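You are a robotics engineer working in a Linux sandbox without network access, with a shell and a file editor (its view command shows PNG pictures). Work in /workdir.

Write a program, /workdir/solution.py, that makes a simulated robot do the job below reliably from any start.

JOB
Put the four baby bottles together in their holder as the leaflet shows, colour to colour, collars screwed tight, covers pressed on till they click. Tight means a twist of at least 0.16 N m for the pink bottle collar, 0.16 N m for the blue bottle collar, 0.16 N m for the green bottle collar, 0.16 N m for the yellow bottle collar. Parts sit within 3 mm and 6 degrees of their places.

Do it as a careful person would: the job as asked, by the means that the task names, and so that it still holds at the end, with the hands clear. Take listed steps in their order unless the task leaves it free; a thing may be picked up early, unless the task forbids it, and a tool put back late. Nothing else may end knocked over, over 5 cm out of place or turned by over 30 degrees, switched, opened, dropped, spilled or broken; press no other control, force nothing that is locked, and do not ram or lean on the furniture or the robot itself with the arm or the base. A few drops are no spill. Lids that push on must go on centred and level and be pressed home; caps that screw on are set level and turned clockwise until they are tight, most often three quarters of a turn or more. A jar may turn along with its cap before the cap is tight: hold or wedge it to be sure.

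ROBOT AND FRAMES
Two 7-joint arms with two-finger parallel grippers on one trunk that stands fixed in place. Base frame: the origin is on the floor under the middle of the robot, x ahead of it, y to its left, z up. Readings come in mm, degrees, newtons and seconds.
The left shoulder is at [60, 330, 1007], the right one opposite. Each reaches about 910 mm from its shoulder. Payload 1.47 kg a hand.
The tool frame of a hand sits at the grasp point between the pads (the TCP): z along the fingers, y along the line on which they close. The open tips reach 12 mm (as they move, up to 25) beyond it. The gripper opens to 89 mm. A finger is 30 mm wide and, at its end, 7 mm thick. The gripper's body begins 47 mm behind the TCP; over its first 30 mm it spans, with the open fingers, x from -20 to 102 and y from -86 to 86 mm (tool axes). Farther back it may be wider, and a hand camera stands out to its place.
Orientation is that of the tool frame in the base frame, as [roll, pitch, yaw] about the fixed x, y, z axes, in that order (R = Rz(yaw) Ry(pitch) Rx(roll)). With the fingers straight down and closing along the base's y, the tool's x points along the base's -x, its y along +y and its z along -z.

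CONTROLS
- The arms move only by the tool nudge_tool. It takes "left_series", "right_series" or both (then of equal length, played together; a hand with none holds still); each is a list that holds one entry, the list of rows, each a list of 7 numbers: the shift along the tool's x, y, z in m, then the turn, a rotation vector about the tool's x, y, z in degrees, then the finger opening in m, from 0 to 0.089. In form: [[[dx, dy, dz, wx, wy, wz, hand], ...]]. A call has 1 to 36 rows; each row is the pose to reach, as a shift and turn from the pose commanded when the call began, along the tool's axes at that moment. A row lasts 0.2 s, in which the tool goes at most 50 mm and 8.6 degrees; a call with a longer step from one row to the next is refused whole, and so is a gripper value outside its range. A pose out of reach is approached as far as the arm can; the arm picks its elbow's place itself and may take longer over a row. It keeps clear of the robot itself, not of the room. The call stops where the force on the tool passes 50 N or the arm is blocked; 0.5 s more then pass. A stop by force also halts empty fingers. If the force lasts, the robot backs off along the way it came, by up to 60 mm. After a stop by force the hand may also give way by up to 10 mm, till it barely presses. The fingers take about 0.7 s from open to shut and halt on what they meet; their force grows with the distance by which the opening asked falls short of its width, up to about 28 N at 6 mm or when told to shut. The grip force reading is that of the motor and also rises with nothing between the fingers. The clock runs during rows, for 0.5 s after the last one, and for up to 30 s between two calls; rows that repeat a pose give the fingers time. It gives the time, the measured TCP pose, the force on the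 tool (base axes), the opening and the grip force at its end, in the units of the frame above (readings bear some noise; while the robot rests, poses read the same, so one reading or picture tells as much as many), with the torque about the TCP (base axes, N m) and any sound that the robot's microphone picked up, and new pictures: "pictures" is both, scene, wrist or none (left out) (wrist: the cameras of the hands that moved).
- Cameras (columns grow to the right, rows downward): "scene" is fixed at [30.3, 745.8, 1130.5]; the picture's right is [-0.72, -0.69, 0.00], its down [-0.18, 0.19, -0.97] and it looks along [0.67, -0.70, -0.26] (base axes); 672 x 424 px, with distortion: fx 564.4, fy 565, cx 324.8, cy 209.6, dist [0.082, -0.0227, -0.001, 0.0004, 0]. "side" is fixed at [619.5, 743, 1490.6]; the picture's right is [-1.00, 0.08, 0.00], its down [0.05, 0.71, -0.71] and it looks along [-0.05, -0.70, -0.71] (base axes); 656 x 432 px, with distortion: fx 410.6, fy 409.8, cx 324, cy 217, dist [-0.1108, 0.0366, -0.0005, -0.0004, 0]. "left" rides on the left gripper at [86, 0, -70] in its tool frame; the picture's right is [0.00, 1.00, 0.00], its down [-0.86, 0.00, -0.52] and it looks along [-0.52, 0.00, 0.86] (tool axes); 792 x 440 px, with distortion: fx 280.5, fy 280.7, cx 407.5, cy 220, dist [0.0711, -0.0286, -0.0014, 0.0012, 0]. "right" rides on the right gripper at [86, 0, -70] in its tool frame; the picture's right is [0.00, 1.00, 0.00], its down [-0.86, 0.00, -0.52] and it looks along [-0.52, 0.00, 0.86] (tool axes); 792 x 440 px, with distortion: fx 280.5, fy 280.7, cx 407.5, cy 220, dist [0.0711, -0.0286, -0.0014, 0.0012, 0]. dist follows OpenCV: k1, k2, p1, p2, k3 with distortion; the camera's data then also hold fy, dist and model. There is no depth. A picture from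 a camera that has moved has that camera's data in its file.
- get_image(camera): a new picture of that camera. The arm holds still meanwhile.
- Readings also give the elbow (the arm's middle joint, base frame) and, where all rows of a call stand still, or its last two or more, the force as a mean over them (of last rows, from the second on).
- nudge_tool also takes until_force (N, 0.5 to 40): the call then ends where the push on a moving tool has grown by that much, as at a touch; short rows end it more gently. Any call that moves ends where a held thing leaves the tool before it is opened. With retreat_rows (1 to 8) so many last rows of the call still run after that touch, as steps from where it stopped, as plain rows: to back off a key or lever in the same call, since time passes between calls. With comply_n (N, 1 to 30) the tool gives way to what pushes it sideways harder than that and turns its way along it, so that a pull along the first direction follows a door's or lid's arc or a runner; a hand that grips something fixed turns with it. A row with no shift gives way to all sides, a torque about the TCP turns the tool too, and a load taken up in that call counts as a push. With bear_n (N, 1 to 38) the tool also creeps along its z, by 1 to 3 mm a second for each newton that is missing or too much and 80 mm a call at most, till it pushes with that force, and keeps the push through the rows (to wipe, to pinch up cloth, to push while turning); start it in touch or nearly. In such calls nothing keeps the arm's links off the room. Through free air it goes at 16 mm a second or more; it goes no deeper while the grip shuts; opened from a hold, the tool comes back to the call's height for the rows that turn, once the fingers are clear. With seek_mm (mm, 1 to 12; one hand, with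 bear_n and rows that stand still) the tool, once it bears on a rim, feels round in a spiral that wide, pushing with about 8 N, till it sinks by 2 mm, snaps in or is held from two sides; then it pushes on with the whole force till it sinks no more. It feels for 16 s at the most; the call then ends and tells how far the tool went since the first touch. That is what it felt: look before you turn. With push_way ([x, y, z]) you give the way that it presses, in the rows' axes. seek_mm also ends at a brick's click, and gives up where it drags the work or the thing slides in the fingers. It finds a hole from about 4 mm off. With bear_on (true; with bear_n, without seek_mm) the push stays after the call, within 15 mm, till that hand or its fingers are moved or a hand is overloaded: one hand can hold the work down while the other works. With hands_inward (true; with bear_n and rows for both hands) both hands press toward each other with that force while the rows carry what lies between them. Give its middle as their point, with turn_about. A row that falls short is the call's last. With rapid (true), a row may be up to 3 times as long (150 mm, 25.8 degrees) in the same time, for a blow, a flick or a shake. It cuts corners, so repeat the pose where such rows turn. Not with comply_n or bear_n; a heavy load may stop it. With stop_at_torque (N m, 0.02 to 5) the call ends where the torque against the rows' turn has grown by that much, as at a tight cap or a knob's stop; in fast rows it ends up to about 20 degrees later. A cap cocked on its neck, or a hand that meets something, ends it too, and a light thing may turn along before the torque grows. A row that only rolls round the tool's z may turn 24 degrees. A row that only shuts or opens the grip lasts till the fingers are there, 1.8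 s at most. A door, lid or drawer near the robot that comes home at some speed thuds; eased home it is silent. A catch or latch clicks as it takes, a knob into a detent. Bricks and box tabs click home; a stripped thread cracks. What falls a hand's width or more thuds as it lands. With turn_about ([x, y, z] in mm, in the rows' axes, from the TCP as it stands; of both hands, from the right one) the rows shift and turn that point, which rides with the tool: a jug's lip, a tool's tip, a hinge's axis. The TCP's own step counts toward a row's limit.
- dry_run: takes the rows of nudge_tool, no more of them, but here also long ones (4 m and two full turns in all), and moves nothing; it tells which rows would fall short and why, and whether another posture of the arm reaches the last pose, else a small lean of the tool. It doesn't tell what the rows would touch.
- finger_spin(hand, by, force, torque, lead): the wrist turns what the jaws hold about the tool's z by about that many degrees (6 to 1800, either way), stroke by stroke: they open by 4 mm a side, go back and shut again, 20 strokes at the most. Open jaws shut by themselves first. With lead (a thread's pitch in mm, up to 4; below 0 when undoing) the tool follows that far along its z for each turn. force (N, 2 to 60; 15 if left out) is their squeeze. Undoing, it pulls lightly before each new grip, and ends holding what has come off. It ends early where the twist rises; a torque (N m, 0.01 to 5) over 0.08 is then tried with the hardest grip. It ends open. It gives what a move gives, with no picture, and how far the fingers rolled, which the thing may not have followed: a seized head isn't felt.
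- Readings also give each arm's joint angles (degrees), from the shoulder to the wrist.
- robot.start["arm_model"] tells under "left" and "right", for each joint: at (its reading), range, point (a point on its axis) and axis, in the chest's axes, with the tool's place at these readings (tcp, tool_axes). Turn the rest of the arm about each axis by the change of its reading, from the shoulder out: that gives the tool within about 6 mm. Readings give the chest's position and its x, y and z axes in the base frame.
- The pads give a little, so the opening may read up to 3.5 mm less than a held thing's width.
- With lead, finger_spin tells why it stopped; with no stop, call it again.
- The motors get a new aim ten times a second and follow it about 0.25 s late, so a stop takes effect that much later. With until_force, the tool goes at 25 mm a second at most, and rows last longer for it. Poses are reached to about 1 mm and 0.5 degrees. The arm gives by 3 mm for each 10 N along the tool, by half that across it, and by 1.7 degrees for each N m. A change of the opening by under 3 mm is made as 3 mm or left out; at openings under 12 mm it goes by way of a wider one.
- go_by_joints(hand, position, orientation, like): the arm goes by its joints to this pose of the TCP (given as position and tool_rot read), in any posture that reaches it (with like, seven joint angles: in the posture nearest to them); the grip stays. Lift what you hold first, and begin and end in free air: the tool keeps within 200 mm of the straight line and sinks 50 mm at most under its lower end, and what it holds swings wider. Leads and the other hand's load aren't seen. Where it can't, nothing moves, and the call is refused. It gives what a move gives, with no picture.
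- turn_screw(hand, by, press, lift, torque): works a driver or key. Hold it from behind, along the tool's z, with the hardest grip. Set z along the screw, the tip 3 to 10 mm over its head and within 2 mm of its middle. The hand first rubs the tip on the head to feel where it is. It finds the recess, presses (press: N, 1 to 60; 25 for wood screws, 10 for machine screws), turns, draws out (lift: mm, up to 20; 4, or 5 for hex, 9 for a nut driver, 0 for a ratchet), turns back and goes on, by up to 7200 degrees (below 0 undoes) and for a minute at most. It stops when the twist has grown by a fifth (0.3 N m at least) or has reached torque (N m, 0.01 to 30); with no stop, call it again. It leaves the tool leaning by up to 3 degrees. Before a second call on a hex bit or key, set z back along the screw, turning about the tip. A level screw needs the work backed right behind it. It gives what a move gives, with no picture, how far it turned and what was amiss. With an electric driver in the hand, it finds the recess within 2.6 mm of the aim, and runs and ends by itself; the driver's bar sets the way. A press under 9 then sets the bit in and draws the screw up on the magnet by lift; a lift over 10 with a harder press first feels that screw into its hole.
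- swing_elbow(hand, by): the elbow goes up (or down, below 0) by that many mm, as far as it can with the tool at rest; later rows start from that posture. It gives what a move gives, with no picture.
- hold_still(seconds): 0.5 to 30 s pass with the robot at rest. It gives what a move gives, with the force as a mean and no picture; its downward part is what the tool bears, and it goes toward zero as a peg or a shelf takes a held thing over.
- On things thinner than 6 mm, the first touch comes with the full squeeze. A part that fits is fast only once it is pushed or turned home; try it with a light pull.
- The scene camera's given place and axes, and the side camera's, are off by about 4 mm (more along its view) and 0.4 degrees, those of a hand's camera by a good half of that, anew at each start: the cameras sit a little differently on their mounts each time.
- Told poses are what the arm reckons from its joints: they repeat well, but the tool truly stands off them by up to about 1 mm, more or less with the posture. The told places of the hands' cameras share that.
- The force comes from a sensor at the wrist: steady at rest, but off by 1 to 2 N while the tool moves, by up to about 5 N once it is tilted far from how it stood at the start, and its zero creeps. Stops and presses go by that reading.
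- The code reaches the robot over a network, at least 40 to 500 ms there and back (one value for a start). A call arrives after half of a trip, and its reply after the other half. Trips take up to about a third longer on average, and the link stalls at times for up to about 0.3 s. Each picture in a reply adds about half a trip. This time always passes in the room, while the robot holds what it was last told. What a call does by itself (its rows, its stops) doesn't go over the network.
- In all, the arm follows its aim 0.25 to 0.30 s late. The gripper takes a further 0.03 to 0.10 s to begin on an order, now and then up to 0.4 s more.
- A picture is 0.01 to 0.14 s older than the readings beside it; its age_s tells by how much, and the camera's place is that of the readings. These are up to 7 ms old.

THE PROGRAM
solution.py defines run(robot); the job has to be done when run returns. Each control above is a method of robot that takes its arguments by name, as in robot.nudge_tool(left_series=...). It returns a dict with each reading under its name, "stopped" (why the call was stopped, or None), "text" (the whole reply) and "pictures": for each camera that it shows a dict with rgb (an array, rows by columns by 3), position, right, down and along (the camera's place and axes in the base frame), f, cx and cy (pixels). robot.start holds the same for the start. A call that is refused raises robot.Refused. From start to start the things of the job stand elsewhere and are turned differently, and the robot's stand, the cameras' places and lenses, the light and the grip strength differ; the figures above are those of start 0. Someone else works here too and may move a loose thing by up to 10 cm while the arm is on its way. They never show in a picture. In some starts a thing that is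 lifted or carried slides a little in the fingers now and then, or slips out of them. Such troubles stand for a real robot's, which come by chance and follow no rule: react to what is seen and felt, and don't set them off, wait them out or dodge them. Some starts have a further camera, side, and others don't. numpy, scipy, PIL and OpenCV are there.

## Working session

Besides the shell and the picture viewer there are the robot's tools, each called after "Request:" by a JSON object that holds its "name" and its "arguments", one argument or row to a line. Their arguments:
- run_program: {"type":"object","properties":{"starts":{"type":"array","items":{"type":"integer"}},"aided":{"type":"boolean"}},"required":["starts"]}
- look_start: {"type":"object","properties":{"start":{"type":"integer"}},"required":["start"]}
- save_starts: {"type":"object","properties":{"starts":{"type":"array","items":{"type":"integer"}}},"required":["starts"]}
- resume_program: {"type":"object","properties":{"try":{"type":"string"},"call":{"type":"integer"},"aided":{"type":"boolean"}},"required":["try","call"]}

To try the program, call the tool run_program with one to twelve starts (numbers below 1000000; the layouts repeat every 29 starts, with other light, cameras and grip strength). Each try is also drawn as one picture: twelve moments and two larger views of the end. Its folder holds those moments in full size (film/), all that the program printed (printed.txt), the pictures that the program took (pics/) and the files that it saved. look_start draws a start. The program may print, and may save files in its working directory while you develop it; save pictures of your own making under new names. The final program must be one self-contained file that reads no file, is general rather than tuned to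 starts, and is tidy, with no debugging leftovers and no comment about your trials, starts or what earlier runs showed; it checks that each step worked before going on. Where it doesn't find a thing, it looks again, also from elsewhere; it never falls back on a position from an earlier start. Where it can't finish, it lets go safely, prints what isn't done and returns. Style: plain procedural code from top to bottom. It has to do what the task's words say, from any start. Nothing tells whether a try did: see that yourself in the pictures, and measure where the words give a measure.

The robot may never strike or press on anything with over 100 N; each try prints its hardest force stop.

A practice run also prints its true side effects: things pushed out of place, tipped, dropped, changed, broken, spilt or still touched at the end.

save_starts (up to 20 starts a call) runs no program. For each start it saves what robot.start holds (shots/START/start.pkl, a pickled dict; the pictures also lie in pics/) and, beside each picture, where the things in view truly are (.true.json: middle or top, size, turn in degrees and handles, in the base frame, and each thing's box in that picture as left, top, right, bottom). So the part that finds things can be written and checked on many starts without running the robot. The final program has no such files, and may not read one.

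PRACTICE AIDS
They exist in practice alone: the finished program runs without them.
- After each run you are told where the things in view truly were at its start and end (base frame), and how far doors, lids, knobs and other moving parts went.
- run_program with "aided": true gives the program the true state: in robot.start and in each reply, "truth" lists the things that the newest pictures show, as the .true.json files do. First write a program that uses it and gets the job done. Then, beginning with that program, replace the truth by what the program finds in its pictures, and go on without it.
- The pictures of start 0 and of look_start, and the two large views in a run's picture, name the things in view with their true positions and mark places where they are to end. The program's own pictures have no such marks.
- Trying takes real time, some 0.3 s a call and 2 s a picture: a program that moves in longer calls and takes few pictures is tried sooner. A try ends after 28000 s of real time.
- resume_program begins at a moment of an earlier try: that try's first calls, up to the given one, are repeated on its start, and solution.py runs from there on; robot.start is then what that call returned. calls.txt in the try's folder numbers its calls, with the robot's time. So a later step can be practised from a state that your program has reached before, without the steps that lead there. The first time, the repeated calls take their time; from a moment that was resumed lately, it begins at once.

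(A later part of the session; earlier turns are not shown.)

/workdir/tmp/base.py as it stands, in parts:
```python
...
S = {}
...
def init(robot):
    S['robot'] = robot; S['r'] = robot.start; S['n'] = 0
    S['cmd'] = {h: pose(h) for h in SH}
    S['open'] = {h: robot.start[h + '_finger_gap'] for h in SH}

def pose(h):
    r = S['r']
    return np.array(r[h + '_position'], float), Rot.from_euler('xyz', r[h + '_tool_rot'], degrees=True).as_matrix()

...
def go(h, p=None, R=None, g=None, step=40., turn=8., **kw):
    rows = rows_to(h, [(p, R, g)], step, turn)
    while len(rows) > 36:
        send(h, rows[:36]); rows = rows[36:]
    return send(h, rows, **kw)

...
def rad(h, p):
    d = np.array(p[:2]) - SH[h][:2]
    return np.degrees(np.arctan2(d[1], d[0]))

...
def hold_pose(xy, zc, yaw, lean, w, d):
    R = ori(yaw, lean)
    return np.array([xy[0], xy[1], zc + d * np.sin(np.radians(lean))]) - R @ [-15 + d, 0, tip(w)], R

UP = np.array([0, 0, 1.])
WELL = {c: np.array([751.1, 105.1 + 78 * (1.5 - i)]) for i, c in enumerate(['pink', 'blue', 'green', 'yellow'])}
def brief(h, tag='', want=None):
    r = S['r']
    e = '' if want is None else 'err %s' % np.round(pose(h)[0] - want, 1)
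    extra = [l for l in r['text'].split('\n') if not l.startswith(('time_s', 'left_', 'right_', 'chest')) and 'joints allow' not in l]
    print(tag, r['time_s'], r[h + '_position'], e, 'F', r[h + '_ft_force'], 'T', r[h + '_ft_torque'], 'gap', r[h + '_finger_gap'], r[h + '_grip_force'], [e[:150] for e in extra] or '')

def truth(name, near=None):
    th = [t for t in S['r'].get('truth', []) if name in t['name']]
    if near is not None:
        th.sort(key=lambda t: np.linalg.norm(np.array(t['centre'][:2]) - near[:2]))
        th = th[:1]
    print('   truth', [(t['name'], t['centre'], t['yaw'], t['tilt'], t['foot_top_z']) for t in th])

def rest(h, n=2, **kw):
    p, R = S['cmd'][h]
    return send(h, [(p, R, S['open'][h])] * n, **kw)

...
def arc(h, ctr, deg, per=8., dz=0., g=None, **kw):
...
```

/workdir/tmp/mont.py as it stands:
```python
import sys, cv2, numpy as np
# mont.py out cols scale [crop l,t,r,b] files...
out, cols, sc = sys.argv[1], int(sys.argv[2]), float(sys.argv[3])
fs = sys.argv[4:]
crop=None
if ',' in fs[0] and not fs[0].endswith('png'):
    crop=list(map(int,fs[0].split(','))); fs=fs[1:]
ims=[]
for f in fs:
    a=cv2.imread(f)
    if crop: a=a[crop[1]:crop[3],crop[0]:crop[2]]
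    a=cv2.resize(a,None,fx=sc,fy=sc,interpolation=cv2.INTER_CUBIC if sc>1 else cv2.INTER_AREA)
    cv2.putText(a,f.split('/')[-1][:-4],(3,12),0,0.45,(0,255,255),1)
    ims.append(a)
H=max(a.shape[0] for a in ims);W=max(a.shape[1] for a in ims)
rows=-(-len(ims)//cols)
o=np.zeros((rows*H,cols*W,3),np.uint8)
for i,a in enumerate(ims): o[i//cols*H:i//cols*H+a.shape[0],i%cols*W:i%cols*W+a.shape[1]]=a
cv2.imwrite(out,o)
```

```bash
cd /workdir
grep -v yaw runs/008_start0/printed.txt | head -12 | cut -c1-190
cat > tmp/e5.py <<'E'

def run(robot):
    init(robot)
    h = 'left'; S['open'][h] = 0
    w = WELL['pink']
    def tell(tag):
        brief(h, tag); print('   yaw', S['r'][h + '_tool_rot']); truth('pink b')
    def regrip(zc):
        go(h, g=58)
        S['cmd'][h] = pose(h)
        p, R = S['cmd'][h]
        arc(h, w, rad(h, w) + 45 - np.degrees(np.arctan2(R[1, 0], R[0, 0])))
        go(h, *hold_pose(w, zc, rad(h, w) + 45, 15, 48, 10))
        go(h, g=0); tell('regrip')
    arc(h, w, -45, dz=-.8); tell('turn')
    for k in range(5):
        regrip(839.5 - .7 * k)
        arc(h, w, -90, dz=-1.5, stop_at_torque=.25); tell('turn')
    for F in (10, 20, 30):
        regrip(838)
        p, R = S['cmd'][h]
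        rest(h, 5, bear_n=F, push_way=[float(v) for v in R.T @ -UP]); tell('bear %d' % F)
        for k in range(3):
            arc(h, w, -30, per=4, bear_n=F); tell('turn')
E
cat tmp/base.py tmp/e5.py > solution.py
```

```text
turn 366.3 [751.3, 222.9, 865.9]  F [0.0, 0.0, 3.9] T [-0.06, -0.01, 0.01] gap 47.5 27.6 
   truth [('pink baby bottle', [752.0, 221.0, 794.0], -90.0, 0, [745.0, 843.0]), ('pink bottle collar', [752.0, 221.0, 849.0], -122.0, 0, [837.0, 862.0])]
regrip 372.4 [748.6, 222.6, 861.6]  F [0.3, -0.1, -0.2] T [0.01, 0.0, 0.0] gap 47.5 27.5 
   truth [('pink baby bottle', [750.0, 223.0, 794.0], -91.0, 0, [745.0, 843.0]), ('pink bottle collar', [750.0, 223.0, 850.0], -122.0, 0, [837.0, 862.0])]
turn 375.5 [751.3, 224.1, 860.9]  F [-0.3, 0.2, 3.7] T [0.05, -0.04, 0.0] gap 47.5 27.8 
   truth [('pink baby bottle', [752.0, 222.0, 794.0], -117.0, 0, [745.0, 843.0]), ('pink bottle collar', [752.0, 222.0, 849.0], 148.0, 0, [837.0, 861.0])]
regrip 381.8 [747.4, 221.1, 857.6]  F [0.2, -0.2, -0.6] T [0.03, 0.02, 0.0] gap 47.2 28.4 
   truth [('pink baby bottle', [751.0, 223.0, 794.0], -118.0, 0, [745.0, 843.0]), ('pink bottle collar', [751.0, 223.0, 849.0], 147.0, 0, [837.0, 861.0])]
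turn 384.9 [750.4, 224.6, 856.8]  F [-1.6, 1.4, 3.1] T [0.06, 0.07, 0.01] gap 47.2 28.1 
   truth [('pink baby bottle', [753.0, 220.0, 794.0], -128.0, 0, [745.0, 843.0]), ('pink bottle collar', [753.0, 220.0, 848.0], 57.0, 0, [836.0, 861.0])]
regrip 391.1 [748.0, 220.1, 854.0]  F [0.3, -0.3, -0.4] T [0.03, 0.05, 0.01] gap 47.2 27.6 
   truth [('pink baby bottle', [751.0, 222.0, 794.0], -129.0, 0, [745.0, 843.0]), ('pink bottle collar', [751.0, 222.0, 848.0], 57.0, 0, [836.0, 861.0])]
```

Request:
{"name": "resume_program", "arguments": {
  "try": "007_start0",
  "call": 254,
  "aided": true
}}

```text
start 0: the program ran to its end; ended at 462 s after 50 calls; force stops 0; side effects: bb collar pink is still touched; picture: runs/009_start0/film.png
truly, at the start (base frame, mm): pink baby bottle middle [748.0, 324.0, 789.0], turned -68.0 degrees; vent tube middle [721.0, -119.0, 784.0], turned -84.0 degrees; bottle teat middle [646.0, 198.0, 760.0], turned -98.0 degrees; blue baby bottle middle [621.0, 414.0, 789.0], turned -89.0 degrees; vent tube middle [728.0, -185.0, 784.0], turned -84.0 degrees; bottle teat middle [666.0, 138.0, 760.0], turned -83.0 degrees; green baby bottle middle [626.0, 323.0, 789.0], turned -74.0 degrees; vent tube middle [787.0, -112.0, 784.0], turned -84.0 degrees; bottle teat middle [630.0, 80.0, 760.0], turned -104.0 degrees; yellow baby bottle middle [728.0, 417.0, 789.0], turned -89.0 degrees; vent tube middle [794.0, -178.0, 784.0], turned -84.0 degrees; bottle teat middle [650.0, 15.0, 760.0], turned -108.0 degrees; pink bottle collar middle [548.0, 73.0, 752.0], turned -96.0 degrees; pink teat cover middle [647.0, -97.0, 762.0], turned -97.0 degrees; blue bottle collar middle [568.0, 218.0, 752.0], turned -117.0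 degrees; blue teat cover middle [558.0, -98.0, 762.0], turned -83.0 degrees
truly, at the end (base frame, mm): pink baby bottle middle [753.0, 221.0, 794.0], turned 159.0 degrees; vent tube middle [752.0, -12.0, 819.0], turned -78.0 degrees; bottle teat middle [754.0, 220.0, 868.0], turned 144.0 degrees; blue baby bottle middle [751.0, 144.0, 794.0], turned -112.0 degrees; vent tube middle [753.0, 220.0, 819.0], turned -176.0 degrees; bottle teat middle [752.0, 144.0, 868.0], turned -81.0 degrees; green baby bottle middle [752.0, 66.0, 794.0], turned -94.0 degrees; vent tube middle [752.0, 143.0, 819.0], turned -66.0 degrees; bottle teat middle [752.0, 66.0, 868.0], turned -103.0 degrees; yellow baby bottle middle [751.0, -12.0, 794.0], turned -123.0 degrees; vent tube middle [751.0, 67.0, 819.0], turned -66.0 degrees; bottle teat middle [751.0, -13.0, 868.0], turned -106.0 degrees; pink bottle collar middle [753.0, 220.0, 848.0], turned -128.0 degrees; pink teat cover middle [647.0, -97.0, 762.0], turned -97.0 degrees; blue bottle collar middle [568.0, 218.0, 752.0], turned -117.0 degrees; blue teat cover middle [558.0, -98.0, 762.0], turned -83.0 degrees
 222.0, 849.0], 57.0, 0, [837.0, 861.0])]
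bear 20 438.6 [751.9, 221.4, 865.1]  F [-6.1, 0.4, 19.2] T [0.18, 0.13, 0.03] gap 47.2 27.9 
   yaw [179.7, -15.7, 36.3]
   truth [('pink baby bottle', [753.0, 222.0, 794.0], 157.0, 1, [745.0, 844.0]), ('pink bottle collar', [753.0, 222.0, 849.0], 57.0, 1, [836.0, 862.0])]
turn 440.9 [752.4, 222.0, 863.0]  F [-4.6, 0.6, 18.1] T [0.08, 0.1, 0.02] gap 46.8 27.0 
   yaw [179.8, -15.8, 6.5]
   truth [('pink baby bottle', [753.0, 222.0, 794.0], 158.0, 1, [745.0, 844.0]), ('pink bottle collar', [753.0, 222.0, 849.0], 25.0, 1, [836.0, 861.0])]
turn 443.2 [752.4, 222.0, 861.4]  F [-4.2, 1.3, 19.3] T [0.08, 0.04, 0.02] gap 46.8 26.1 
   yaw [179.8, -16.0, -23.5]
   truth [('pink baby bottle', [753.0, 221.0, 794.0], 158.0, 1, [745.0, 843.0]), ('pink bottle collar', [753.0, 221.0, 848.0], -7.0, 1, [836.0, 861.0])]
turn 445.8 [752.3, 221.9, 861.1]  F [-3.1, 2.3, 19.8] T [-0.07, 0.13, 0.0] gap 46.8 26.0 
   yaw [179.9, -16.2, -53.3]
   truth [('pink baby bottle', [752.0, 221.0, 794.0], 159.0, 0, [745.0, 843.0]), ('pink bottle collar', [753.0, 220.0, 848.0], -36.0, 0, [836.0, 861.0])]
regrip 453.2 [749.8, 220.3, 863.7]  F [0.5, -0.1, -0.4] T [0.03, 0.03, -0.01] gap 46.8 27.7 
   yaw [-179.8, -14.9, 35.9]
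   truth [('pink baby bottle', [752.0, 221.0, 794.0], 158.0, 0, [745.0, 843.0]), ('pink bottle collar', [752.0, 221.0, 848.0], -37.0, 0, [836.0, 860.0])]
bear 30 454.8 [752.0, 220.0, 863.9]  F [-11.4, 0.9, 27.7] T [0.31, 0.35, 0.04] gap 46.8 28.0 
   yaw [179.8, -15.9, 36.1]
   truth [('pink baby bottle', [753.0, 221.0, 794.0], 159.0, 1, [745.0, 844.0]), ('pink bottle collar', [754.0, 221.0, 848.0], -37.0, 1, [835.0, 861.0])]
turn 457.1 [753.7, 221.3, 854.8]  F [-5.1, 1.4, 25.0] T [0.28, -0.09, 0.03] gap 46.4 26.4 
   yaw [179.5, -16.6, 6.3]
   truth [('pink baby bottle', [753.0, 221.0, 794.0], 160.0, 1, [745.0, 844.0]), ('pink bottle collar', [754.0, 221.0, 848.0], -69.0, 1, [835.0, 861.0])]
turn 459.5 [754.0, 221.0, 853.4]  F [-7.7, 3.3, 29.6] T [0.16, 0.05, 0.01] gap 46.4 26.5 
   yaw [179.4, -16.8, -23.6]
   truth [('pink baby bottle', [753.0, 220.0, 794.0], 160.0, 1, [745.0, 844.0]), ('pink bottle collar', [754.0, 220.0, 848.0], -99.0, 1, [835.0, 861.0])]
turn 461.7 [753.4, 221.0, 851.7]  F [-5.2, 4.2, 30.0] T [0.12, 0.0, 0.01] gap 46.0 26.4 
   yaw [179.5, -16.8, -53.4]
   truth [('pink baby bottle', [753.0, 221.0, 794.0], 159.0, 1, [745.0, 844.0]), ('pink bottle collar', [753.0, 220.0, 848.0], -128.0, 1, [835.0, 860.0])]
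```

```bash
cd /workdir; cat > tmp/lg.py <<'E'
import sys,re
for l in open(sys.argv[1]):
    l=l.rstrip()
    if l.startswith('   yaw'): continue
    if l.startswith('   truth'):
        print('  |',re.sub(r"[\[\]()',]|\.0\b|baby |bottle (?=collar|teat)",'',l[9:]),end='')
    else: print('\n'+re.sub(r"[\[\]',]",'',l)[:int(sys.argv[2]) if len(sys.argv)>2 else 130],end='')
print()
E
python3 tmp/lg.py runs/009_start0/printed.txt
```

```text
turn 366.3 750.9 223.7 866.0  F 0.5 0.1 1.4 T 0.0 -0.04 -0.01 gap 47.5 27.4  | pink bottle 751 222 794 -122 0 745 843 pink collar 751 221 850 -122 0 837 862
regrip 372.8 750.6 221.6 865.9  F 0.1 -0.3 -0.4 T 0.05 0.01 0.0 gap 47.5 28.3  | pink bottle 751 222 794 -122 0 745 843 pink collar 751 222 850 -122 0 837 862
turn 376.0 750.4 222.4 865.7  F 0.8 -0.6 1.7 T -0.06 -0.05 -0.01 gap 47.5 27.7  | pink bottle 751 221 794 151 0 745 843 pink collar 751 221 850 148 0 837 862
regrip 382.7 750.5 221.7 864.5  F 0.2 -0.4 -0.5 T 0.04 0.04 0.01 gap 47.5 28.1  | pink bottle 751 222 794 151 0 745 843 pink collar 751 222 850 148 0 837 862
turn 385.7 750.6 223.4 864.4  F 0.2 0.2 1.6 T 0.04 -0.01 -0.01 gap 47.5 27.9  | pink bottle 751 222 794 62 0 745 843 pink collar 751 222 850 58 0 837 862
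regrip 392.4 750.2 221.3 863.5  F 0.1 -0.3 -0.6 T 0.04 0.01 -0.01 gap 47.2 27.7  | pink bottle 751 222 794 62 0 745 843 pink collar 751 222 850 58 0 837 862
turn 395.5 750.8 222.9 863.4  F 0.0 0.3 1.7 T 0.12 0.02 -0.01 gap 47.2 27.7  | pink bottle 751 221 794 -25 0 745 843 pink collar 751 221 850 -32 0 837 862
regrip 402.0 750.2 221.4 863.1  F 0.1 -0.4 -0.5 T 0.07 0.02 0.0 gap 47.5 28.3  | pink bottle 751 221 794 -25 0 745 843 pink collar 751 221 850 -32 0 837 862
turn 405.0 750.7 222.6 863.0  F 0.7 -0.7 1.9 T -0.07 0.03 -0.01 gap 47.5 27.9  | pink bottle 751 221 794 -113 0 745 843 pink collar 751 221 850 -122 0 837 862
regrip 411.7 750.0 221.5 862.6  F 0.4 -0.1 -0.4 T 0.04 0.05 -0.01 gap 47.2 27.9  | pink bottle 751 222 794 -114 0 745 843 pink collar 751 222 850 -123 0 837 862
turn 414.8 750.6 223.0 862.4  F 0.5 0.8 1.7 T 0.08 -0.03 -0.04 gap 47.2 28.0  | pink bottle 751 221 794 158 0 745 843 pink collar 751 221 850 147 0 837 862
regrip 421.4 750.3 221.6 864.3  F 0.3 -0.2 -0.5 T 0.02 0.02 0.0 gap 47.2 27.3  | pink bottle 750 221 794 158 0 745 843 pink collar 750 221 850 147 0 837 862
bear 10 423.1 751.5 221.2 863.9  F -2.8 0.3 10.6 T 0.2 0.19 0.01 gap 47.2 28.1  | pink bottle 752 221 794 158 0 745 843 pink collar 752 221 850 147 0 837 862
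turn 425.3 751.9 221.6 863.6  F -1.3 0.3 8.8 T 0.07 0.0 0.03 gap 47.2 27.6  | pink bottle 752 221 794 158 0 745 843 pink collar 752 221 849 117 0 837 862
turn 427.6 752.0 221.9 863.5  F -0.7 1.4 11.0 T 0.05 0.1 0.0 gap 47.2 27.5  | pink bottle 752 221 794 158 0 745 843 pink collar 752 221 849 87 0 837 861
turn 429.8 752.1 221.8 863.3  F 0.7 1.9 10.9 T 0.01 0.14 -0.01 gap 47.2 28.2  | pink bottle 752 221 794 157 0 745 843 pink collar 752 221 849 57 0 837 861
regrip 437.0 750.1 221.6 865.1  F 0.3 -0.4 1.6 T 0.08 0.05 0.01 gap 47.2 27.9  | pink bottle 751 222 794 157 0 745 843 pink collar 751 222 849 57 0 837 861
bear 20 438.6 751.9 221.4 865.1  F -6.1 0.4 19.2 T 0.18 0.13 0.03 gap 47.2 27.9  | pink bottle 753 222 794 157 1 745 844 pink collar 753 222 849 57 1 836 862
turn 440.9 752.4 222.0 863.0  F -4.6 0.6 18.1 T 0.08 0.1 0.02 gap 46.8 27.0  | pink bottle 753 222 794 158 1 745 844 pink collar 753 222 849 25 1 836 861
turn 443.2 752.4 222.0 861.4  F -4.2 1.3 19.3 T 0.08 0.04 0.02 gap 46.8 26.1  | pink bottle 753 221 794 158 1 745 843 pink collar 753 221 848 -7 1 836 861
turn 445.8 752.3 221.9 861.1  F -3.1 2.3 19.8 T -0.07 0.13 0.0 gap 46.8 26.0  | pink bottle 752 221 794 159 0 745 843 pink collar 753 220 848 -36 0 836 861
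regrip 453.2 749.8 220.3 863.7  F 0.5 -0.1 -0.4 T 0.03 0.03 -0.01 gap 46.8 27.7  | pink bottle 752 221 794 158 0 745 843 pink collar 752 221 848 -37 0 836 860
bear 30 454.8 752.0 220.0 863.9  F -11.4 0.9 27.7 T 0.31 0.35 0.04 gap 46.8 28.0  | pink bottle 753 221 794 159 1 745 844 pink collar 754 221 848 -37 1 835 861
turn 457.1 753.7 221.3 854.8  F -5.1 1.4 25.0 T 0.28 -0.09 0.03 gap 46.4 26.4  | pink bottle 753 221 794 160 1 745 844 pink collar 754 221 848 -69 1 835 861
turn 459.5 754.0 221.0 853.4  F -7.7 3.3 29.6 T 0.16 0.05 0.01 gap 46.4 26.5  | pink bottle 753 220 794 160 1 745 844 pink collar 754 220 848 -99 1 835 861
turn 461.7 753.4 221.0 851.7  F -5.2 4.2 30.0 T 0.12 0.0 0.01 gap 46.0 26.4  | pink bottle 753 221 794 159 1 745 844 pink collar 753 220 848 -128 1 835 860
```

```bash
cd /workdir; tail -1 runs/009_start0/calls.txt; cat > tmp/e6.py <<'E'

def run(robot):
    init(robot)
    h = 'left'; S['open'][h] = 0
    w = WELL['pink']
    def tell(tag):
        r = S['r']
        p = pose(h)[0]
        tz = r[h + '_ft_torque'][2] + np.cross((p - [w[0], w[1], 0]) / 1000, r[h + '_ft_force'])[2]
        brief(h, tag + ' tz %.3f' % tz); truth('pink b')
    def regrip(zc, span):
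        go(h, g=58)
        S['cmd'][h] = pose(h)
        p, R = S['cmd'][h]
        go(h, *hold_pose(w, zc, np.degrees(np.arctan2(R[1, 0], R[0, 0])), 15, 43, 6))
        arc(h, w, rad(h, w) + span - np.degrees(np.arctan2(R[1, 0], R[0, 0])))
        go(h, g=0, pictures='wrist'); tell('regrip')
    for F in (20, 20, 30, 36):
        regrip(854, 45)
        p, R = S['cmd'][h]
        rest(h, 8, bear_n=F, push_way=[float(v) for v in R.T @ -UP]); tell('bear %d' % F)
        for k in range(6):
            arc(h, w, -15, per=4, bear_n=F); tell('turn')
E
cat tmp/base.py tmp/e6.py > solution.py
```

```text
304 461.7 s nudge_tool
```

Request:
{"name": "resume_program", "arguments": {
  "try": "009_start0",
  "call": 304,
  "aided": true
}}

```text
start 0: the program ran to its end; ended at 537 s after 44 calls; force stops 0; side effects: bb bottle pink is still touched; bb collar pink is still touched; picture: runs/010_start0/film.png
truly, at the start (base frame, mm): pink baby bottle middle [748.0, 324.0, 789.0], turned -68.0 degrees; vent tube middle [721.0, -119.0, 784.0], turned -84.0 degrees; bottle teat middle [646.0, 198.0, 760.0], turned -98.0 degrees; blue baby bottle middle [621.0, 414.0, 789.0], turned -89.0 degrees; vent tube middle [728.0, -185.0, 784.0], turned -84.0 degrees; bottle teat middle [666.0, 138.0, 760.0], turned -83.0 degrees; green baby bottle middle [626.0, 323.0, 789.0], turned -74.0 degrees; vent tube middle [787.0, -112.0, 784.0], turned -84.0 degrees; bottle teat middle [630.0, 80.0, 760.0], turned -104.0 degrees; yellow baby bottle middle [728.0, 417.0, 789.0], turned -89.0 degrees; vent tube middle [794.0, -178.0, 784.0], turned -84.0 degrees; bottle teat middle [650.0, 15.0, 760.0], turned -108.0 degrees; pink bottle collar middle [548.0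, 73.0, 752.0], turned -96.0 degrees; pink teat cover middle [647.0, -97.0, 762.0], turned -97.0 degrees; blue bottle collar middle [568.0, 218.0, 752.0], turned -117.0 degrees; blue teat cover middle [558.0, -98.0, 762.0], turned -83.0 degrees
truly, at the end (base frame, mm): pink baby bottle middle [757.0, 215.0, 798.0], turned 68.0 degrees; vent tube middle [752.0, -12.0, 819.0], turned -78.0 degrees; bottle teat middle [769.0, 198.0, 869.0], turned 50.0 degrees; blue baby bottle middle [751.0, 144.0, 794.0], turned -112.0 degrees; vent tube middle [761.0, 209.0, 821.0], turned 90.0 degrees; bottle teat middle [752.0, 144.0, 868.0], turned -81.0 degrees; green baby bottle middle [752.0, 66.0, 794.0], turned -94.0 degrees; vent tube middle [752.0, 143.0, 819.0], turned -66.0 degrees; bottle teat middle [752.0, 66.0, 868.0], turned -103.0 degrees; yellow baby bottle middle [751.0, -12.0, 794.0], turned -123.0 degrees; vent tube middle [751.0, 67.0, 819.0], turned -66.0 degrees; bottle teat middle [751.0, -13.0, 868.0], turned -106.0 degrees; pink bottle collar middle [765.0, 203.0, 847.0], turned -99.0 degrees; pink teat cover middle [647.0, -97.0, 762.0], turned -97.0 degrees; blue bottle collar middle [568.0, 218.0, 752.0], turned -117.0 degrees; blue teat cover middle [558.0, -98.0, 762.0], turned -83.0 degrees
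lar', [756.0, 218.0, 846.0], 7.0, 3, [832.0, 860.0])]
turn tz 0.326 517.7 [758.1, 214.9, 845.9]  F [-10.3, 10.0, 30.2] T [0.6, 0.4, 0.33] gap 46.4 22.7 
   truth [('pink baby bottle', [754.0, 219.0, 795.0], 124.0, 4, [744.0, 846.0]), ('pink bottle collar', [756.0, 217.0, 847.0], -8.0, 4, [832.0, 861.0])]
regrip tz -0.011 525.2 [761.6, 216.6, 852.9]  F [0.1, -0.1, -0.5] T [0.05, -0.01, -0.01] gap 49.6 28.5 
   truth [('pink baby bottle', [751.0, 216.0, 797.0], 135.0, 8, [743.0, 851.0]), ('pink bottle collar', [752.0, 209.0, 848.0], 3.0, 8, [832.0, 864.0])]
bear 36 tz 0.139 527.5 [765.2, 226.8, 845.3]  F [-12.4, 10.7, 33.1] T [0.68, 0.86, -0.07] gap 47.5 24.1 
   truth [('pink baby bottle', [754.0, 220.0, 794.0], 134.0, 2, [744.0, 845.0]), ('pink bottle collar', [755.0, 219.0, 846.0], 0.0, 2, [833.0, 859.0])]
turn tz 0.368 528.9 [764.8, 224.5, 843.6]  F [-18.0, 12.0, 35.5] T [0.79, 1.07, 0.16] gap 47.5 23.3 
   truth [('pink baby bottle', [753.0, 220.0, 794.0], 124.0, 1, [744.0, 844.0]), ('pink bottle collar', [754.0, 220.0, 846.0], -14.0, 1, [833.0, 858.0])]
turn tz 0.275 530.4 [766.5, 221.1, 844.1]  F [-13.3, 12.2, 35.1] T [0.89, 0.89, 0.1] gap 47.5 23.7 
   truth [('pink baby bottle', [754.0, 220.0, 794.0], 108.0, 2, [744.0, 845.0]), ('pink bottle collar', [755.0, 219.0, 846.0], -30.0, 2, [833.0, 859.0])]
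turn tz 0.346 531.8 [767.5, 217.9, 844.2]  F [-12.0, 12.6, 34.4] T [0.91, 0.59, 0.19] gap 48.0 24.1 
   truth [('pink baby bottle', [754.0, 220.0, 795.0], 95.0, 4, [744.0, 846.0]), ('pink bottle collar', [757.0, 219.0, 846.0], -45.0, 4, [832.0, 861.0])]
turn tz -0.016 533.7 [770.8, 211.8, 846.0]  F [-1.2, -0.7, 2.4] T [0.09, 0.13, 0.01] gap 47.5 23.6 ['stops so far: 1', 'stopped in row 4 (left hand): the arm was blocked; the commanded pose is now the measured one']
   truth [('pink baby bottle', [756.0, 218.0, 797.0], 79.0, 10, [743.0, 851.0]), ('pink bottle collar', [764.0, 214.0, 848.0], -68.0, 10, [830.0, 865.0])]
turn tz 0.011 535.2 [772.1, 204.6, 846.5]  F [-4.6, -0.9, 26.4] T [0.05, 0.37, 0.11] gap 46.4 26.7 ['stops so far: 1']
   truth [('pink baby bottle', [757.0, 216.0, 798.0], 69.0, 14, [742.0, 853.0]), ('pink bottle collar', [766.0, 208.0, 848.0], -83.0, 14, [828.0, 867.0])]
turn tz 0.355 536.9 [770.2, 198.0, 844.7]  F [0.2, -2.6, 32.3] T [-0.44, 0.31, 0.4] gap 46.4 26.3 ['stops so far: 1']
   truth [('pink baby bottle', [757.0, 215.0, 798.0], 68.0, 16, [741.0, 855.0]), ('pink bottle collar', [765.0, 203.0, 847.0], -99.0, 16, [826.0, 868.0])]
```

```bash
cd /workdir; python3 tmp/lg.py runs/010_start0/printed.txt 125 | head -26; P=runs/010_start0/pics; python3 tmp/mont.py tmp/a.png 2 1.6 230,140,580,400 $(ls $P/*_left.png | tail -4)
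```

```text
regrip tz 0.019 469.3 757.2 217.7 853.4  F 0.0 -0.1 1.7 T 0.09 0.01 0.02 gap 48.4 27.5  | pink bottle 753 219 795 164 4 744 847 pink collar 755 215 849 -124 4 834 863
bear 20 tz 0.006 471.6 758.6 222.1 851.4  F -8.0 4.8 19.6 T 0.45 0.31 -0.03 gap 47.2 25.4  | pink bottle 754 220 795 164 2 745 845 pink collar 756 220 848 -127 2 835 861
turn tz 0.024 473.2 759.4 220.8 850.2  F -5.4 6.2 18.7 T 0.52 0.26 -0.02 gap 46.8 24.8  | pink bottle 754 220 795 164 2 745 845 pink collar 756 219 848 -143 2 834 861
turn tz 0.028 474.7 760.0 219.7 849.8  F -4.3 6.5 18.5 T 0.52 0.09 -0.02 gap 46.8 23.9  | pink bottle 754 220 795 165 3 745 845 pink collar 756 219 848 -158 3 834 862
turn tz 0.037 476.1 759.9 217.6 849.9  F -2.9 6.8 19.1 T 0.4 0.07 -0.01 gap 46.8 24.1  | pink bottle 754 219 795 165 3 744 846 pink collar 756 217 848 -174 3 834 862
turn tz 0.022 477.5 759.2 216.2 849.5  F -1.1 7.2 19.7 T 0.3 0.01 -0.03 gap 46.8 24.2  | pink bottle 754 219 795 165 3 744 846 pink collar 756 217 848 171 3 834 862
turn tz 0.037 478.9 758.2 215.4 849.2  F 0.6 7.5 18.7 T 0.42 -0.16 -0.02 gap 46.4 23.9  | pink bottle 754 219 795 165 3 744 846 pink collar 755 217 848 156 3 834 861
turn tz 0.038 480.4 756.4 214.4 848.8  F 0.4 8.4 20.0 T 0.43 -0.13 -0.01 gap 46.4 23.6  | pink bottle 753 219 795 165 3 744 846 pink collar 754 216 847 141 3 834 861
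regrip tz -0.014 487.9 761.6 219.1 863.8  F 0.0 0.6 2.0 T 0.09 0.04 -0.02 gap 48.4 27.5  | pink bottle 751 217 797 172 8 744 849 pink collar 751 210 849 148 8 832 865
bear 20 tz 0.016 490.2 765.7 222.3 862.4  F -2.4 5.2 20.0 T 0.3 0.37 -0.06 gap 48.0 26.4  | pink bottle 753 218 796 171 6 743 848 pink collar 755 213 848 147 6 832 864
turn tz 0.009 491.6 765.9 220.7 861.3  F -0.1 6.7 18.1 T 0.34 0.29 -0.09 gap 47.5 24.7  | pink bottle 753 218 795 169 5 744 847 pink collar 753 214 848 132 4 833 862
turn tz 0.014 493.1 765.5 217.2 859.5  F 1.5 6.0 17.9 T 0.36 0.21 -0.08 gap 47.2 23.8  | pink bottle 752 218 795 168 4 744 846 pink collar 750 215 847 119 4 833 862
turn tz 0.023 494.5 765.0 213.3 858.1  F 3.0 6.2 18.1 T 0.45 0.12 -0.09 gap 46.8 22.9  | pink bottle 751 218 795 168 5 744 847 pink collar 749 215 847 104 5 832 862
turn tz 0.015 495.9 762.9 209.3 857.4  F 3.5 5.1 18.7 T 0.41 0.11 -0.09 gap 46.8 22.9  | pink bottle 750 218 795 168 5 744 847 pink collar 747 215 847 90 5 832 862
turn tz 0.008 497.9 759.2 205.7 856.0  F 3.7 4.6 18.8 T 0.46 0.05 -0.09 gap 46.4 27.5  | pink bottle 748 219 795 170 5 744 847 pink collar 745 216 847 75 5 832 862
turn tz 0.007 499.4 754.9 202.9 855.7  F 5.0 2.9 19.5 T 0.36 0.03 -0.1 gap 46.4 27.1  | pink bottle 748 219 795 169 5 744 847 pink collar 744 216 847 60 5 832 862
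regrip tz 0.001 506.7 756.6 217.6 860.3  F 0.5 -0.2 -0.5 T 0.08 0.02 0.0 gap 48.8 27.2  | pink bottle 753 219 796 -174 5 744 847 pink collar 754 215 847 77 5 832 862
bear 30 tz 0.042 509.0 758.8 223.1 847.6  F -10.8 6.7 24.6 T 0.57 0.52 -0.02 gap 46.8 23.6  | pink bottle 754 220 795 -172 2 744 845 pink collar 756 220 846 82 2 833 860
turn tz 0.176 510.5 757.6 222.8 846.0  F -15.8 8.4 28.7 T 0.69 0.74 0.11 gap 46.4 23.0  | pink bottle 753 221 794 -176 1 744 844 pink collar 754 221 846 67 1 833 859
turn tz 0.279 511.9 758.7 221.5 845.8  F -14.1 8.9 29.0 T 0.7 0.58 0.22 gap 46.4 23.0  | pink bottle 753 221 794 -177 2 744 844 pink collar 755 220 846 52 2 833 859
turn tz 0.214 513.3 759.9 220.8 845.9  F -12.4 10.2 29.2 T 0.84 0.51 0.14 gap 46.4 23.1  | pink bottle 754 221 795 168 3 744 845 pink collar 756 221 846 37 3 833 860
turn tz 0.312 514.8 759.6 218.1 845.8  F -12.9 9.8 30.1 T 0.72 0.51 0.28 gap 46.4 21.9  | pink bottle 754 220 795 154 3 744 845 pink collar 756 219 846 22 3 832 860
turn tz 0.154 516.2 759.0 216.3 845.6  F -9.5 10.0 29.7 T 0.75 0.41 0.13 gap 46.4 23.4  | pink bottle 754 219 795 138 3 744 845 pink collar 756 218 846 7 3 832 860
turn tz 0.326 517.7 758.1 214.9 845.9  F -10.3 10.0 30.2 T 0.6 0.4 0.33 gap 46.4 22.7  | pink bottle 754 219 795 124 4 744 846 pink collar 756 217 847 -8 4 832 861
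regrip tz -0.011 525.2 761.6 216.6 852.9  F 0.1 -0.1 -0.5 T 0.05 -0.01 -0.01 gap 49.6 28.5  | pink bottle 751 216 797 135 8 743 851 pink collar 752 209 848 3 8 832 864
```

View /workdir/tmp/a.png

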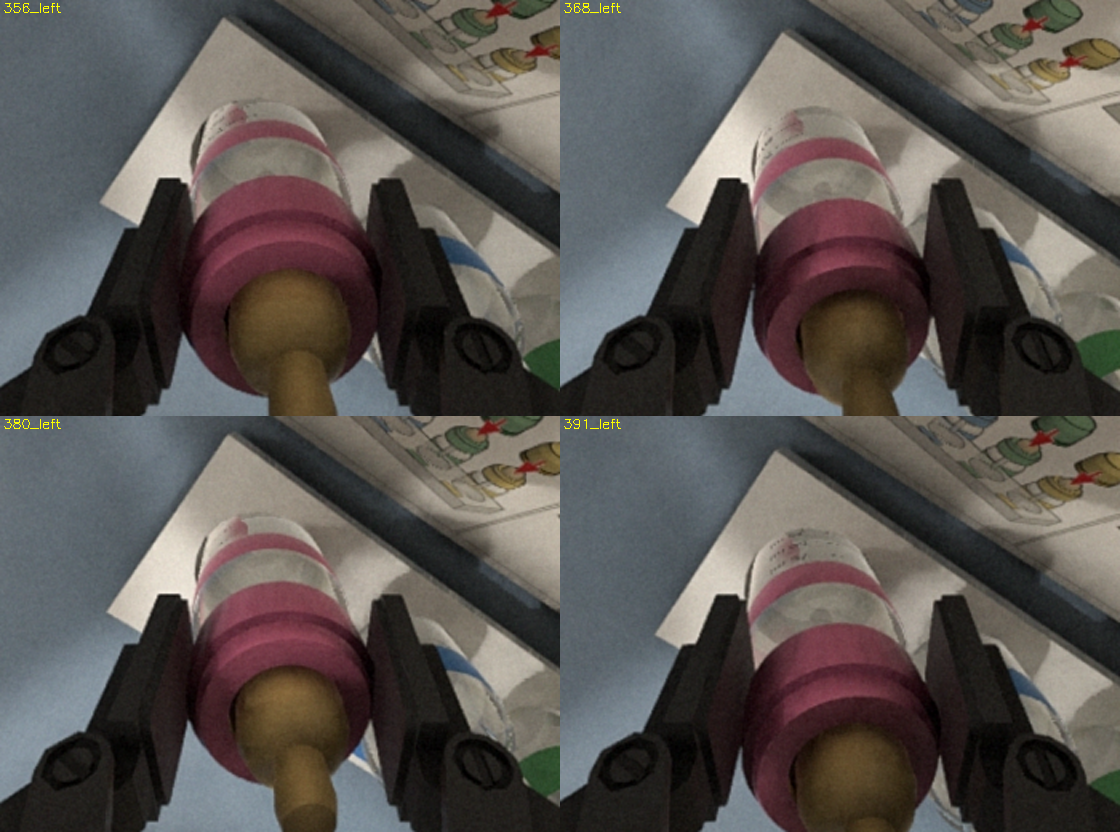

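```bash
cd /workdir; cat > tmp/e6.py <<'E'

def run(robot):
    init(robot)
    h = 'left'; S['open'][h] = 0
    w = WELL['pink']
    def tell(tag):
        r = S['r']
        brief(h, tag, S['cmd'][h][0]); print('   ', r[h + '_tool_rot'], r['stopped']); truth('pink b')
    tell('start')
    rest(h); tell('rest')
    go(h, g=58); tell('open')
    rest(h); tell('rest')
    S['cmd'][h] = pose(h)
    p, R = S['cmd'][h]
    q = hold_pose(w, 854, np.degrees(np.arctan2(R[1, 0], R[0, 0])), 15, 43, 6); print(q[0])
    go(h, *q); tell('up')
    arc(h, w, 90); tell('arc')
    go(h, g=0, pictures='wrist'); tell('shut')
    p, R = S['cmd'][h]
    rest(h, 8, bear_n=20, push_way=[float(v) for v in R.T @ -UP]); tell('bear')
    rest(h); tell('rest')
    rest(h); tell('rest')
    go(h, g=58); tell('open')
    rest(h); tell('rest')
E
cat tmp/base.py tmp/e6.py > solution.py
```

```text
(no output)
```

Request:
{"name": "resume_program", "arguments": {
  "try": "009_start0",
  "call": 304,
  "aided": true
}}

```text
start 0: the program ran to its end; ended at 479 s after 11 calls; force stops 0; side effects: none; picture: runs/011_start0/film.png
truly, at the start (base frame, mm): pink baby bottle middle [748.0, 324.0, 789.0], turned -68.0 degrees; vent tube middle [721.0, -119.0, 784.0], turned -84.0 degrees; bottle teat middle [646.0, 198.0, 760.0], turned -98.0 degrees; blue baby bottle middle [621.0, 414.0, 789.0], turned -89.0 degrees; vent tube middle [728.0, -185.0, 784.0], turned -84.0 degrees; bottle teat middle [666.0, 138.0, 760.0], turned -83.0 degrees; green baby bottle middle [626.0, 323.0, 789.0], turned -74.0 degrees; vent tube middle [787.0, -112.0, 784.0], turned -84.0 degrees; bottle teat middle [630.0, 80.0, 760.0], turned -104.0 degrees; yellow baby bottle middle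 [728.0, 417.0, 789.0], turned -89.0 degrees; vent tube middle [794.0, -178.0, 784.0], turned -84.0 degrees; bottle teat middle [650.0, 15.0, 760.0], turned -108.0 degrees; pink bottle collar middle [548.0, 73.0, 752.0], turned -96.0 degrees; pink teat cover middle [647.0, -97.0, 762.0], turned -97.0 degrees; blue bottle collar middle [568.0, 218.0, 752.0], turned -117.0 degrees; blue teat cover middle [558.0, -98.0, 762.0], turned -83.0 degrees
truly, at the end (base frame, mm): pink baby bottle middle [752.0, 221.0, 794.0], turned 165.0 degrees; vent tube middle [752.0, -12.0, 819.0], turned -78.0 degrees; bottle teat middle [753.0, 220.0, 868.0], turned 149.0 degrees; blue baby bottle middle [751.0, 144.0, 794.0], turned -112.0 degrees; vent tube middle [753.0, 220.0, 819.0], turned -172.0 degrees; bottle teat middle [752.0, 144.0, 868.0], turned -81.0 degrees; green baby bottle middle [752.0, 66.0, 794.0], turned -94.0 degrees; vent tube middle [752.0, 143.0, 819.0], turned -66.0 degrees; bottle teat middle [752.0, 66.0, 868.0], turned -103.0 degrees; yellow baby bottle middle [751.0, -12.0, 794.0], turned -123.0 degrees; vent tube middle [751.0, 67.0, 819.0], turned -66.0 degrees; bottle teat middle [751.0, -13.0, 868.0], turned -106.0 degrees; pink bottle collar middle [752.0, 221.0, 847.0], turned -126.0 degrees; pink teat cover middle [647.0, -97.0, 762.0], turned -97.0 degrees; blue bottle collar middle [568.0, 218.0, 752.0], turned -117.0 degrees; blue teat cover middle [558.0, -98.0, 762.0], turned -83.0 degrees
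le', [752.0, 221.0, 794.0], 159.0, 0, [745.0, 843.0]), ('pink bottle collar', [752.0, 221.0, 847.0], -128.0, 0, [835.0, 860.0])]
[752.64742483 220.01639069 880.64018706]
up 466.5 [747.0, 217.3, 852.4] err [0. 0. 0.] F [0.4, -0.2, -0.5] T [0.02, 0.06, -0.02] gap 58.0 0.1 
    [178.3, -13.8, -53.6] None
   truth [('pink baby bottle', [750.0, 221.0, 794.0], 160.0, 0, [745.0, 843.0]), ('pink bottle collar', [750.0, 221.0, 847.0], -128.0, 0, [835.0, 860.0])]
arc 469.6 [755.3, 217.0, 853.5] err [-0.6 -1.   1.1] F [0.2, -0.4, -0.2] T [0.09, 0.05, 0.01] gap 58.3 0.6 
    [178.4, -13.8, 36.8] None
   truth [('pink baby bottle', [750.0, 220.0, 794.0], 170.0, 1, [745.0, 844.0]), ('pink bottle collar', [750.0, 219.0, 848.0], -117.0, 1, [835.0, 861.0])]
shut 471.3 [755.0, 217.6, 852.9] err [-0.9 -0.4  0.5] F [0.2, -0.4, -0.5] T [0.07, 0.02, 0.01] gap 48.0 27.3 
    [178.5, -13.8, 36.7] None
   truth [('pink baby bottle', [753.0, 219.0, 795.0], 165.0, 3, [744.0, 846.0]), ('pink bottle collar', [754.0, 216.0, 848.0], -123.0, 3, [834.0, 862.0])]
bear 473.6 [757.4, 222.1, 851.4] err [0. 0. 0.] F [-9.1, 5.4, 20.6] T [0.52, 0.36, 0.0] gap 47.2 25.1 
    [178.8, -14.8, 36.9] None
   truth [('pink baby bottle', [754.0, 220.0, 795.0], 165.0, 2, [745.0, 845.0]), ('pink bottle collar', [756.0, 220.0, 848.0], -126.0, 2, [835.0, 861.0])]
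rest 474.7 [757.4, 222.1, 851.4] err [0. 0. 0.] F [-8.8, 5.3, 20.4] T [0.54, 0.36, 0.01] gap 47.2 25.2 
    [178.8, -14.8, 36.9] None
   truth [('pink baby bottle', [754.0, 220.0, 795.0], 165.0, 2, [745.0, 845.0]), ('pink bottle collar', [756.0, 220.0, 848.0], -126.0, 2, [835.0, 861.0])]
rest 475.7 [757.4, 222.1, 851.4] err [0. 0. 0.] F [-8.6, 5.3, 20.4] T [0.54, 0.36, 0.01] gap 47.2 25.4 
    [178.8, -14.8, 36.9] None
   truth [('pink baby bottle', [754.0, 220.0, 795.0], 165.0, 2, [745.0, 845.0]), ('pink bottle collar', [756.0, 220.0, 848.0], -126.0, 2, [835.0, 861.0])]
open 477.6 [757.1, 222.1, 851.4] err [-0.3  0.   0. ] F [0.3, -0.4, -0.6] T [0.07, 0.04, 0.01] gap 58.0 0.0 
    [178.8, -14.8, 36.9] None
   truth [('pink baby bottle', [752.0, 221.0, 794.0], 165.0, 0, [745.0, 843.0]), ('pink bottle collar', [752.0, 221.0, 847.0], -126.0, 0, [835.0, 860.0])]
rest 478.6 [757.1, 222.1, 851.4] err [-0.3  0.   0. ] F [0.5, -0.3, -0.7] T [0.06, 0.04, 0.01] gap 58.0 0.0 
    [178.8, -14.8, 36.9] None
   truth [('pink baby bottle', [752.0, 221.0, 794.0], 165.0, 0, [745.0, 843.0]), ('pink bottle collar', [752.0, 221.0, 847.0], -126.0, 0, [835.0, 860.0])]
```

```bash
cd /workdir; python3 tmp/lg.py runs/011_start0/printed.txt 200
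```

```text
start 461.7 753.5 220.8 851.7 err 0. 0. 0. F -5.2 4.2 30.0 T 0.12 0.0 0.01 gap 46.0 26.6
    179.5 -16.8 -53.4 None  | pink bottle 753 221 794 159 1 745 844 pink collar 753 220 848 -128 1 835 860
rest 462.8 753.5 220.7 851.5 err  0.  -0.1 -0.2 F -5.0 4.2 29.8 T 0.12 -0.01 0.0 gap 46.0 26.6
    179.5 -16.8 -53.4 None  | pink bottle 753 221 794 159 1 745 844 pink collar 753 220 848 -128 1 835 860
open 464.6 753.4 221.0 851.4 err -0.1  0.2 -0.3 F 0.1 -0.4 -0.5 T 0.05 0.01 -0.01 gap 58.0 0.1
    179.4 -16.9 -53.4 None  | pink bottle 752 221 794 159 0 745 843 pink collar 752 221 847 -128 0 835 860
rest 465.7 753.5 221.0 851.4 err  0.   0.2 -0.3 F 0.1 -0.3 -0.5 T 0.04 0.01 -0.02 gap 58.0 0.0
    179.4 -16.9 -53.4 None  | pink bottle 752 221 794 159 0 745 843 pink collar 752 221 847 -128 0 835 860
752.64742483 220.01639069 880.64018706
up 466.5 747.0 217.3 852.4 err 0. 0. 0. F 0.4 -0.2 -0.5 T 0.02 0.06 -0.02 gap 58.0 0.1
    178.3 -13.8 -53.6 None  | pink bottle 750 221 794 160 0 745 843 pink collar 750 221 847 -128 0 835 860
arc 469.6 755.3 217.0 853.5 err -0.6 -1.   1.1 F 0.2 -0.4 -0.2 T 0.09 0.05 0.01 gap 58.3 0.6
    178.4 -13.8 36.8 None  | pink bottle 750 220 794 170 1 745 844 pink collar 750 219 848 -117 1 835 861
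shut 471.3 755.0 217.6 852.9 err -0.9 -0.4  0.5 F 0.2 -0.4 -0.5 T 0.07 0.02 0.01 gap 48.0 27.3
    178.5 -13.8 36.7 None  | pink bottle 753 219 795 165 3 744 846 pink collar 754 216 848 -123 3 834 862
bear 473.6 757.4 222.1 851.4 err 0. 0. 0. F -9.1 5.4 20.6 T 0.52 0.36 0.0 gap 47.2 25.1
    178.8 -14.8 36.9 None  | pink bottle 754 220 795 165 2 745 845 pink collar 756 220 848 -126 2 835 861
rest 474.7 757.4 222.1 851.4 err 0. 0. 0. F -8.8 5.3 20.4 T 0.54 0.36 0.01 gap 47.2 25.2
    178.8 -14.8 36.9 None  | pink bottle 754 220 795 165 2 745 845 pink collar 756 220 848 -126 2 835 861
rest 475.7 757.4 222.1 851.4 err 0. 0. 0. F -8.6 5.3 20.4 T 0.54 0.36 0.01 gap 47.2 25.4
    178.8 -14.8 36.9 None  | pink bottle 754 220 795 165 2 745 845 pink collar 756 220 848 -126 2 835 861
open 477.6 757.1 222.1 851.4 err -0.3  0.   0.  F 0.3 -0.4 -0.6 T 0.07 0.04 0.01 gap 58.0 0.0
    178.8 -14.8 36.9 None  | pink bottle 752 221 794 165 0 745 843 pink collar 752 221 847 -126 0 835 860
rest 478.6 757.1 222.1 851.4 err -0.3  0.   0.  F 0.5 -0.3 -0.7 T 0.06 0.04 0.01 gap 58.0 0.0
    178.8 -14.8 36.9 None  | pink bottle 752 221 794 165 0 745 843 pink collar 752 221 847 -126 0 835 860
```

```bash
cd /workdir
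cat > tmp/e6.py <<'E'

def run(robot):
    init(robot)
    h = 'left'; S['open'][h] = 0
    w = WELL['pink']
    def tell(tag):
        r = S['r']
        p = pose(h)[0]
        tz = r[h + '_ft_torque'][2] + np.cross((p - [w[0], w[1], 0]) / 1000, r[h + '_ft_force'])[2]
        brief(h, tag + ' tz %.3f' % tz); truth('pink b')
    def bear(F, n=8):
        p, R = S['cmd'][h]
        rest(h, n, bear_n=F, push_way=[float(v) for v in R.T @ -UP]); tell('bear %d' % F)
    def regrip(zc, span):
        bear(1)
        go(h, g=58)
        S['cmd'][h] = pose(h)
        p, R = S['cmd'][h]
        go(h, *hold_pose(w, zc, np.degrees(np.arctan2(R[1, 0], R[0, 0])), 15, 43, 6)); brief(h, 'up', S['cmd'][h][0])
        arc(h, w, rad(h, w) + span - np.degrees(np.arctan2(R[1, 0], R[0, 0])))
        go(h, g=0, pictures='wrist'); tell('regrip')
    for F in (20, 20, 25, 30, 36):
        regrip(854, 45)
        bear(F)
        for k in range(4):
            arc(h, w, -22, per=4, bear_n=F); tell('turn')
    regrip(854, 0)
E
cat tmp/base.py tmp/e6.py > solution.py
```

```text
(no output)
```

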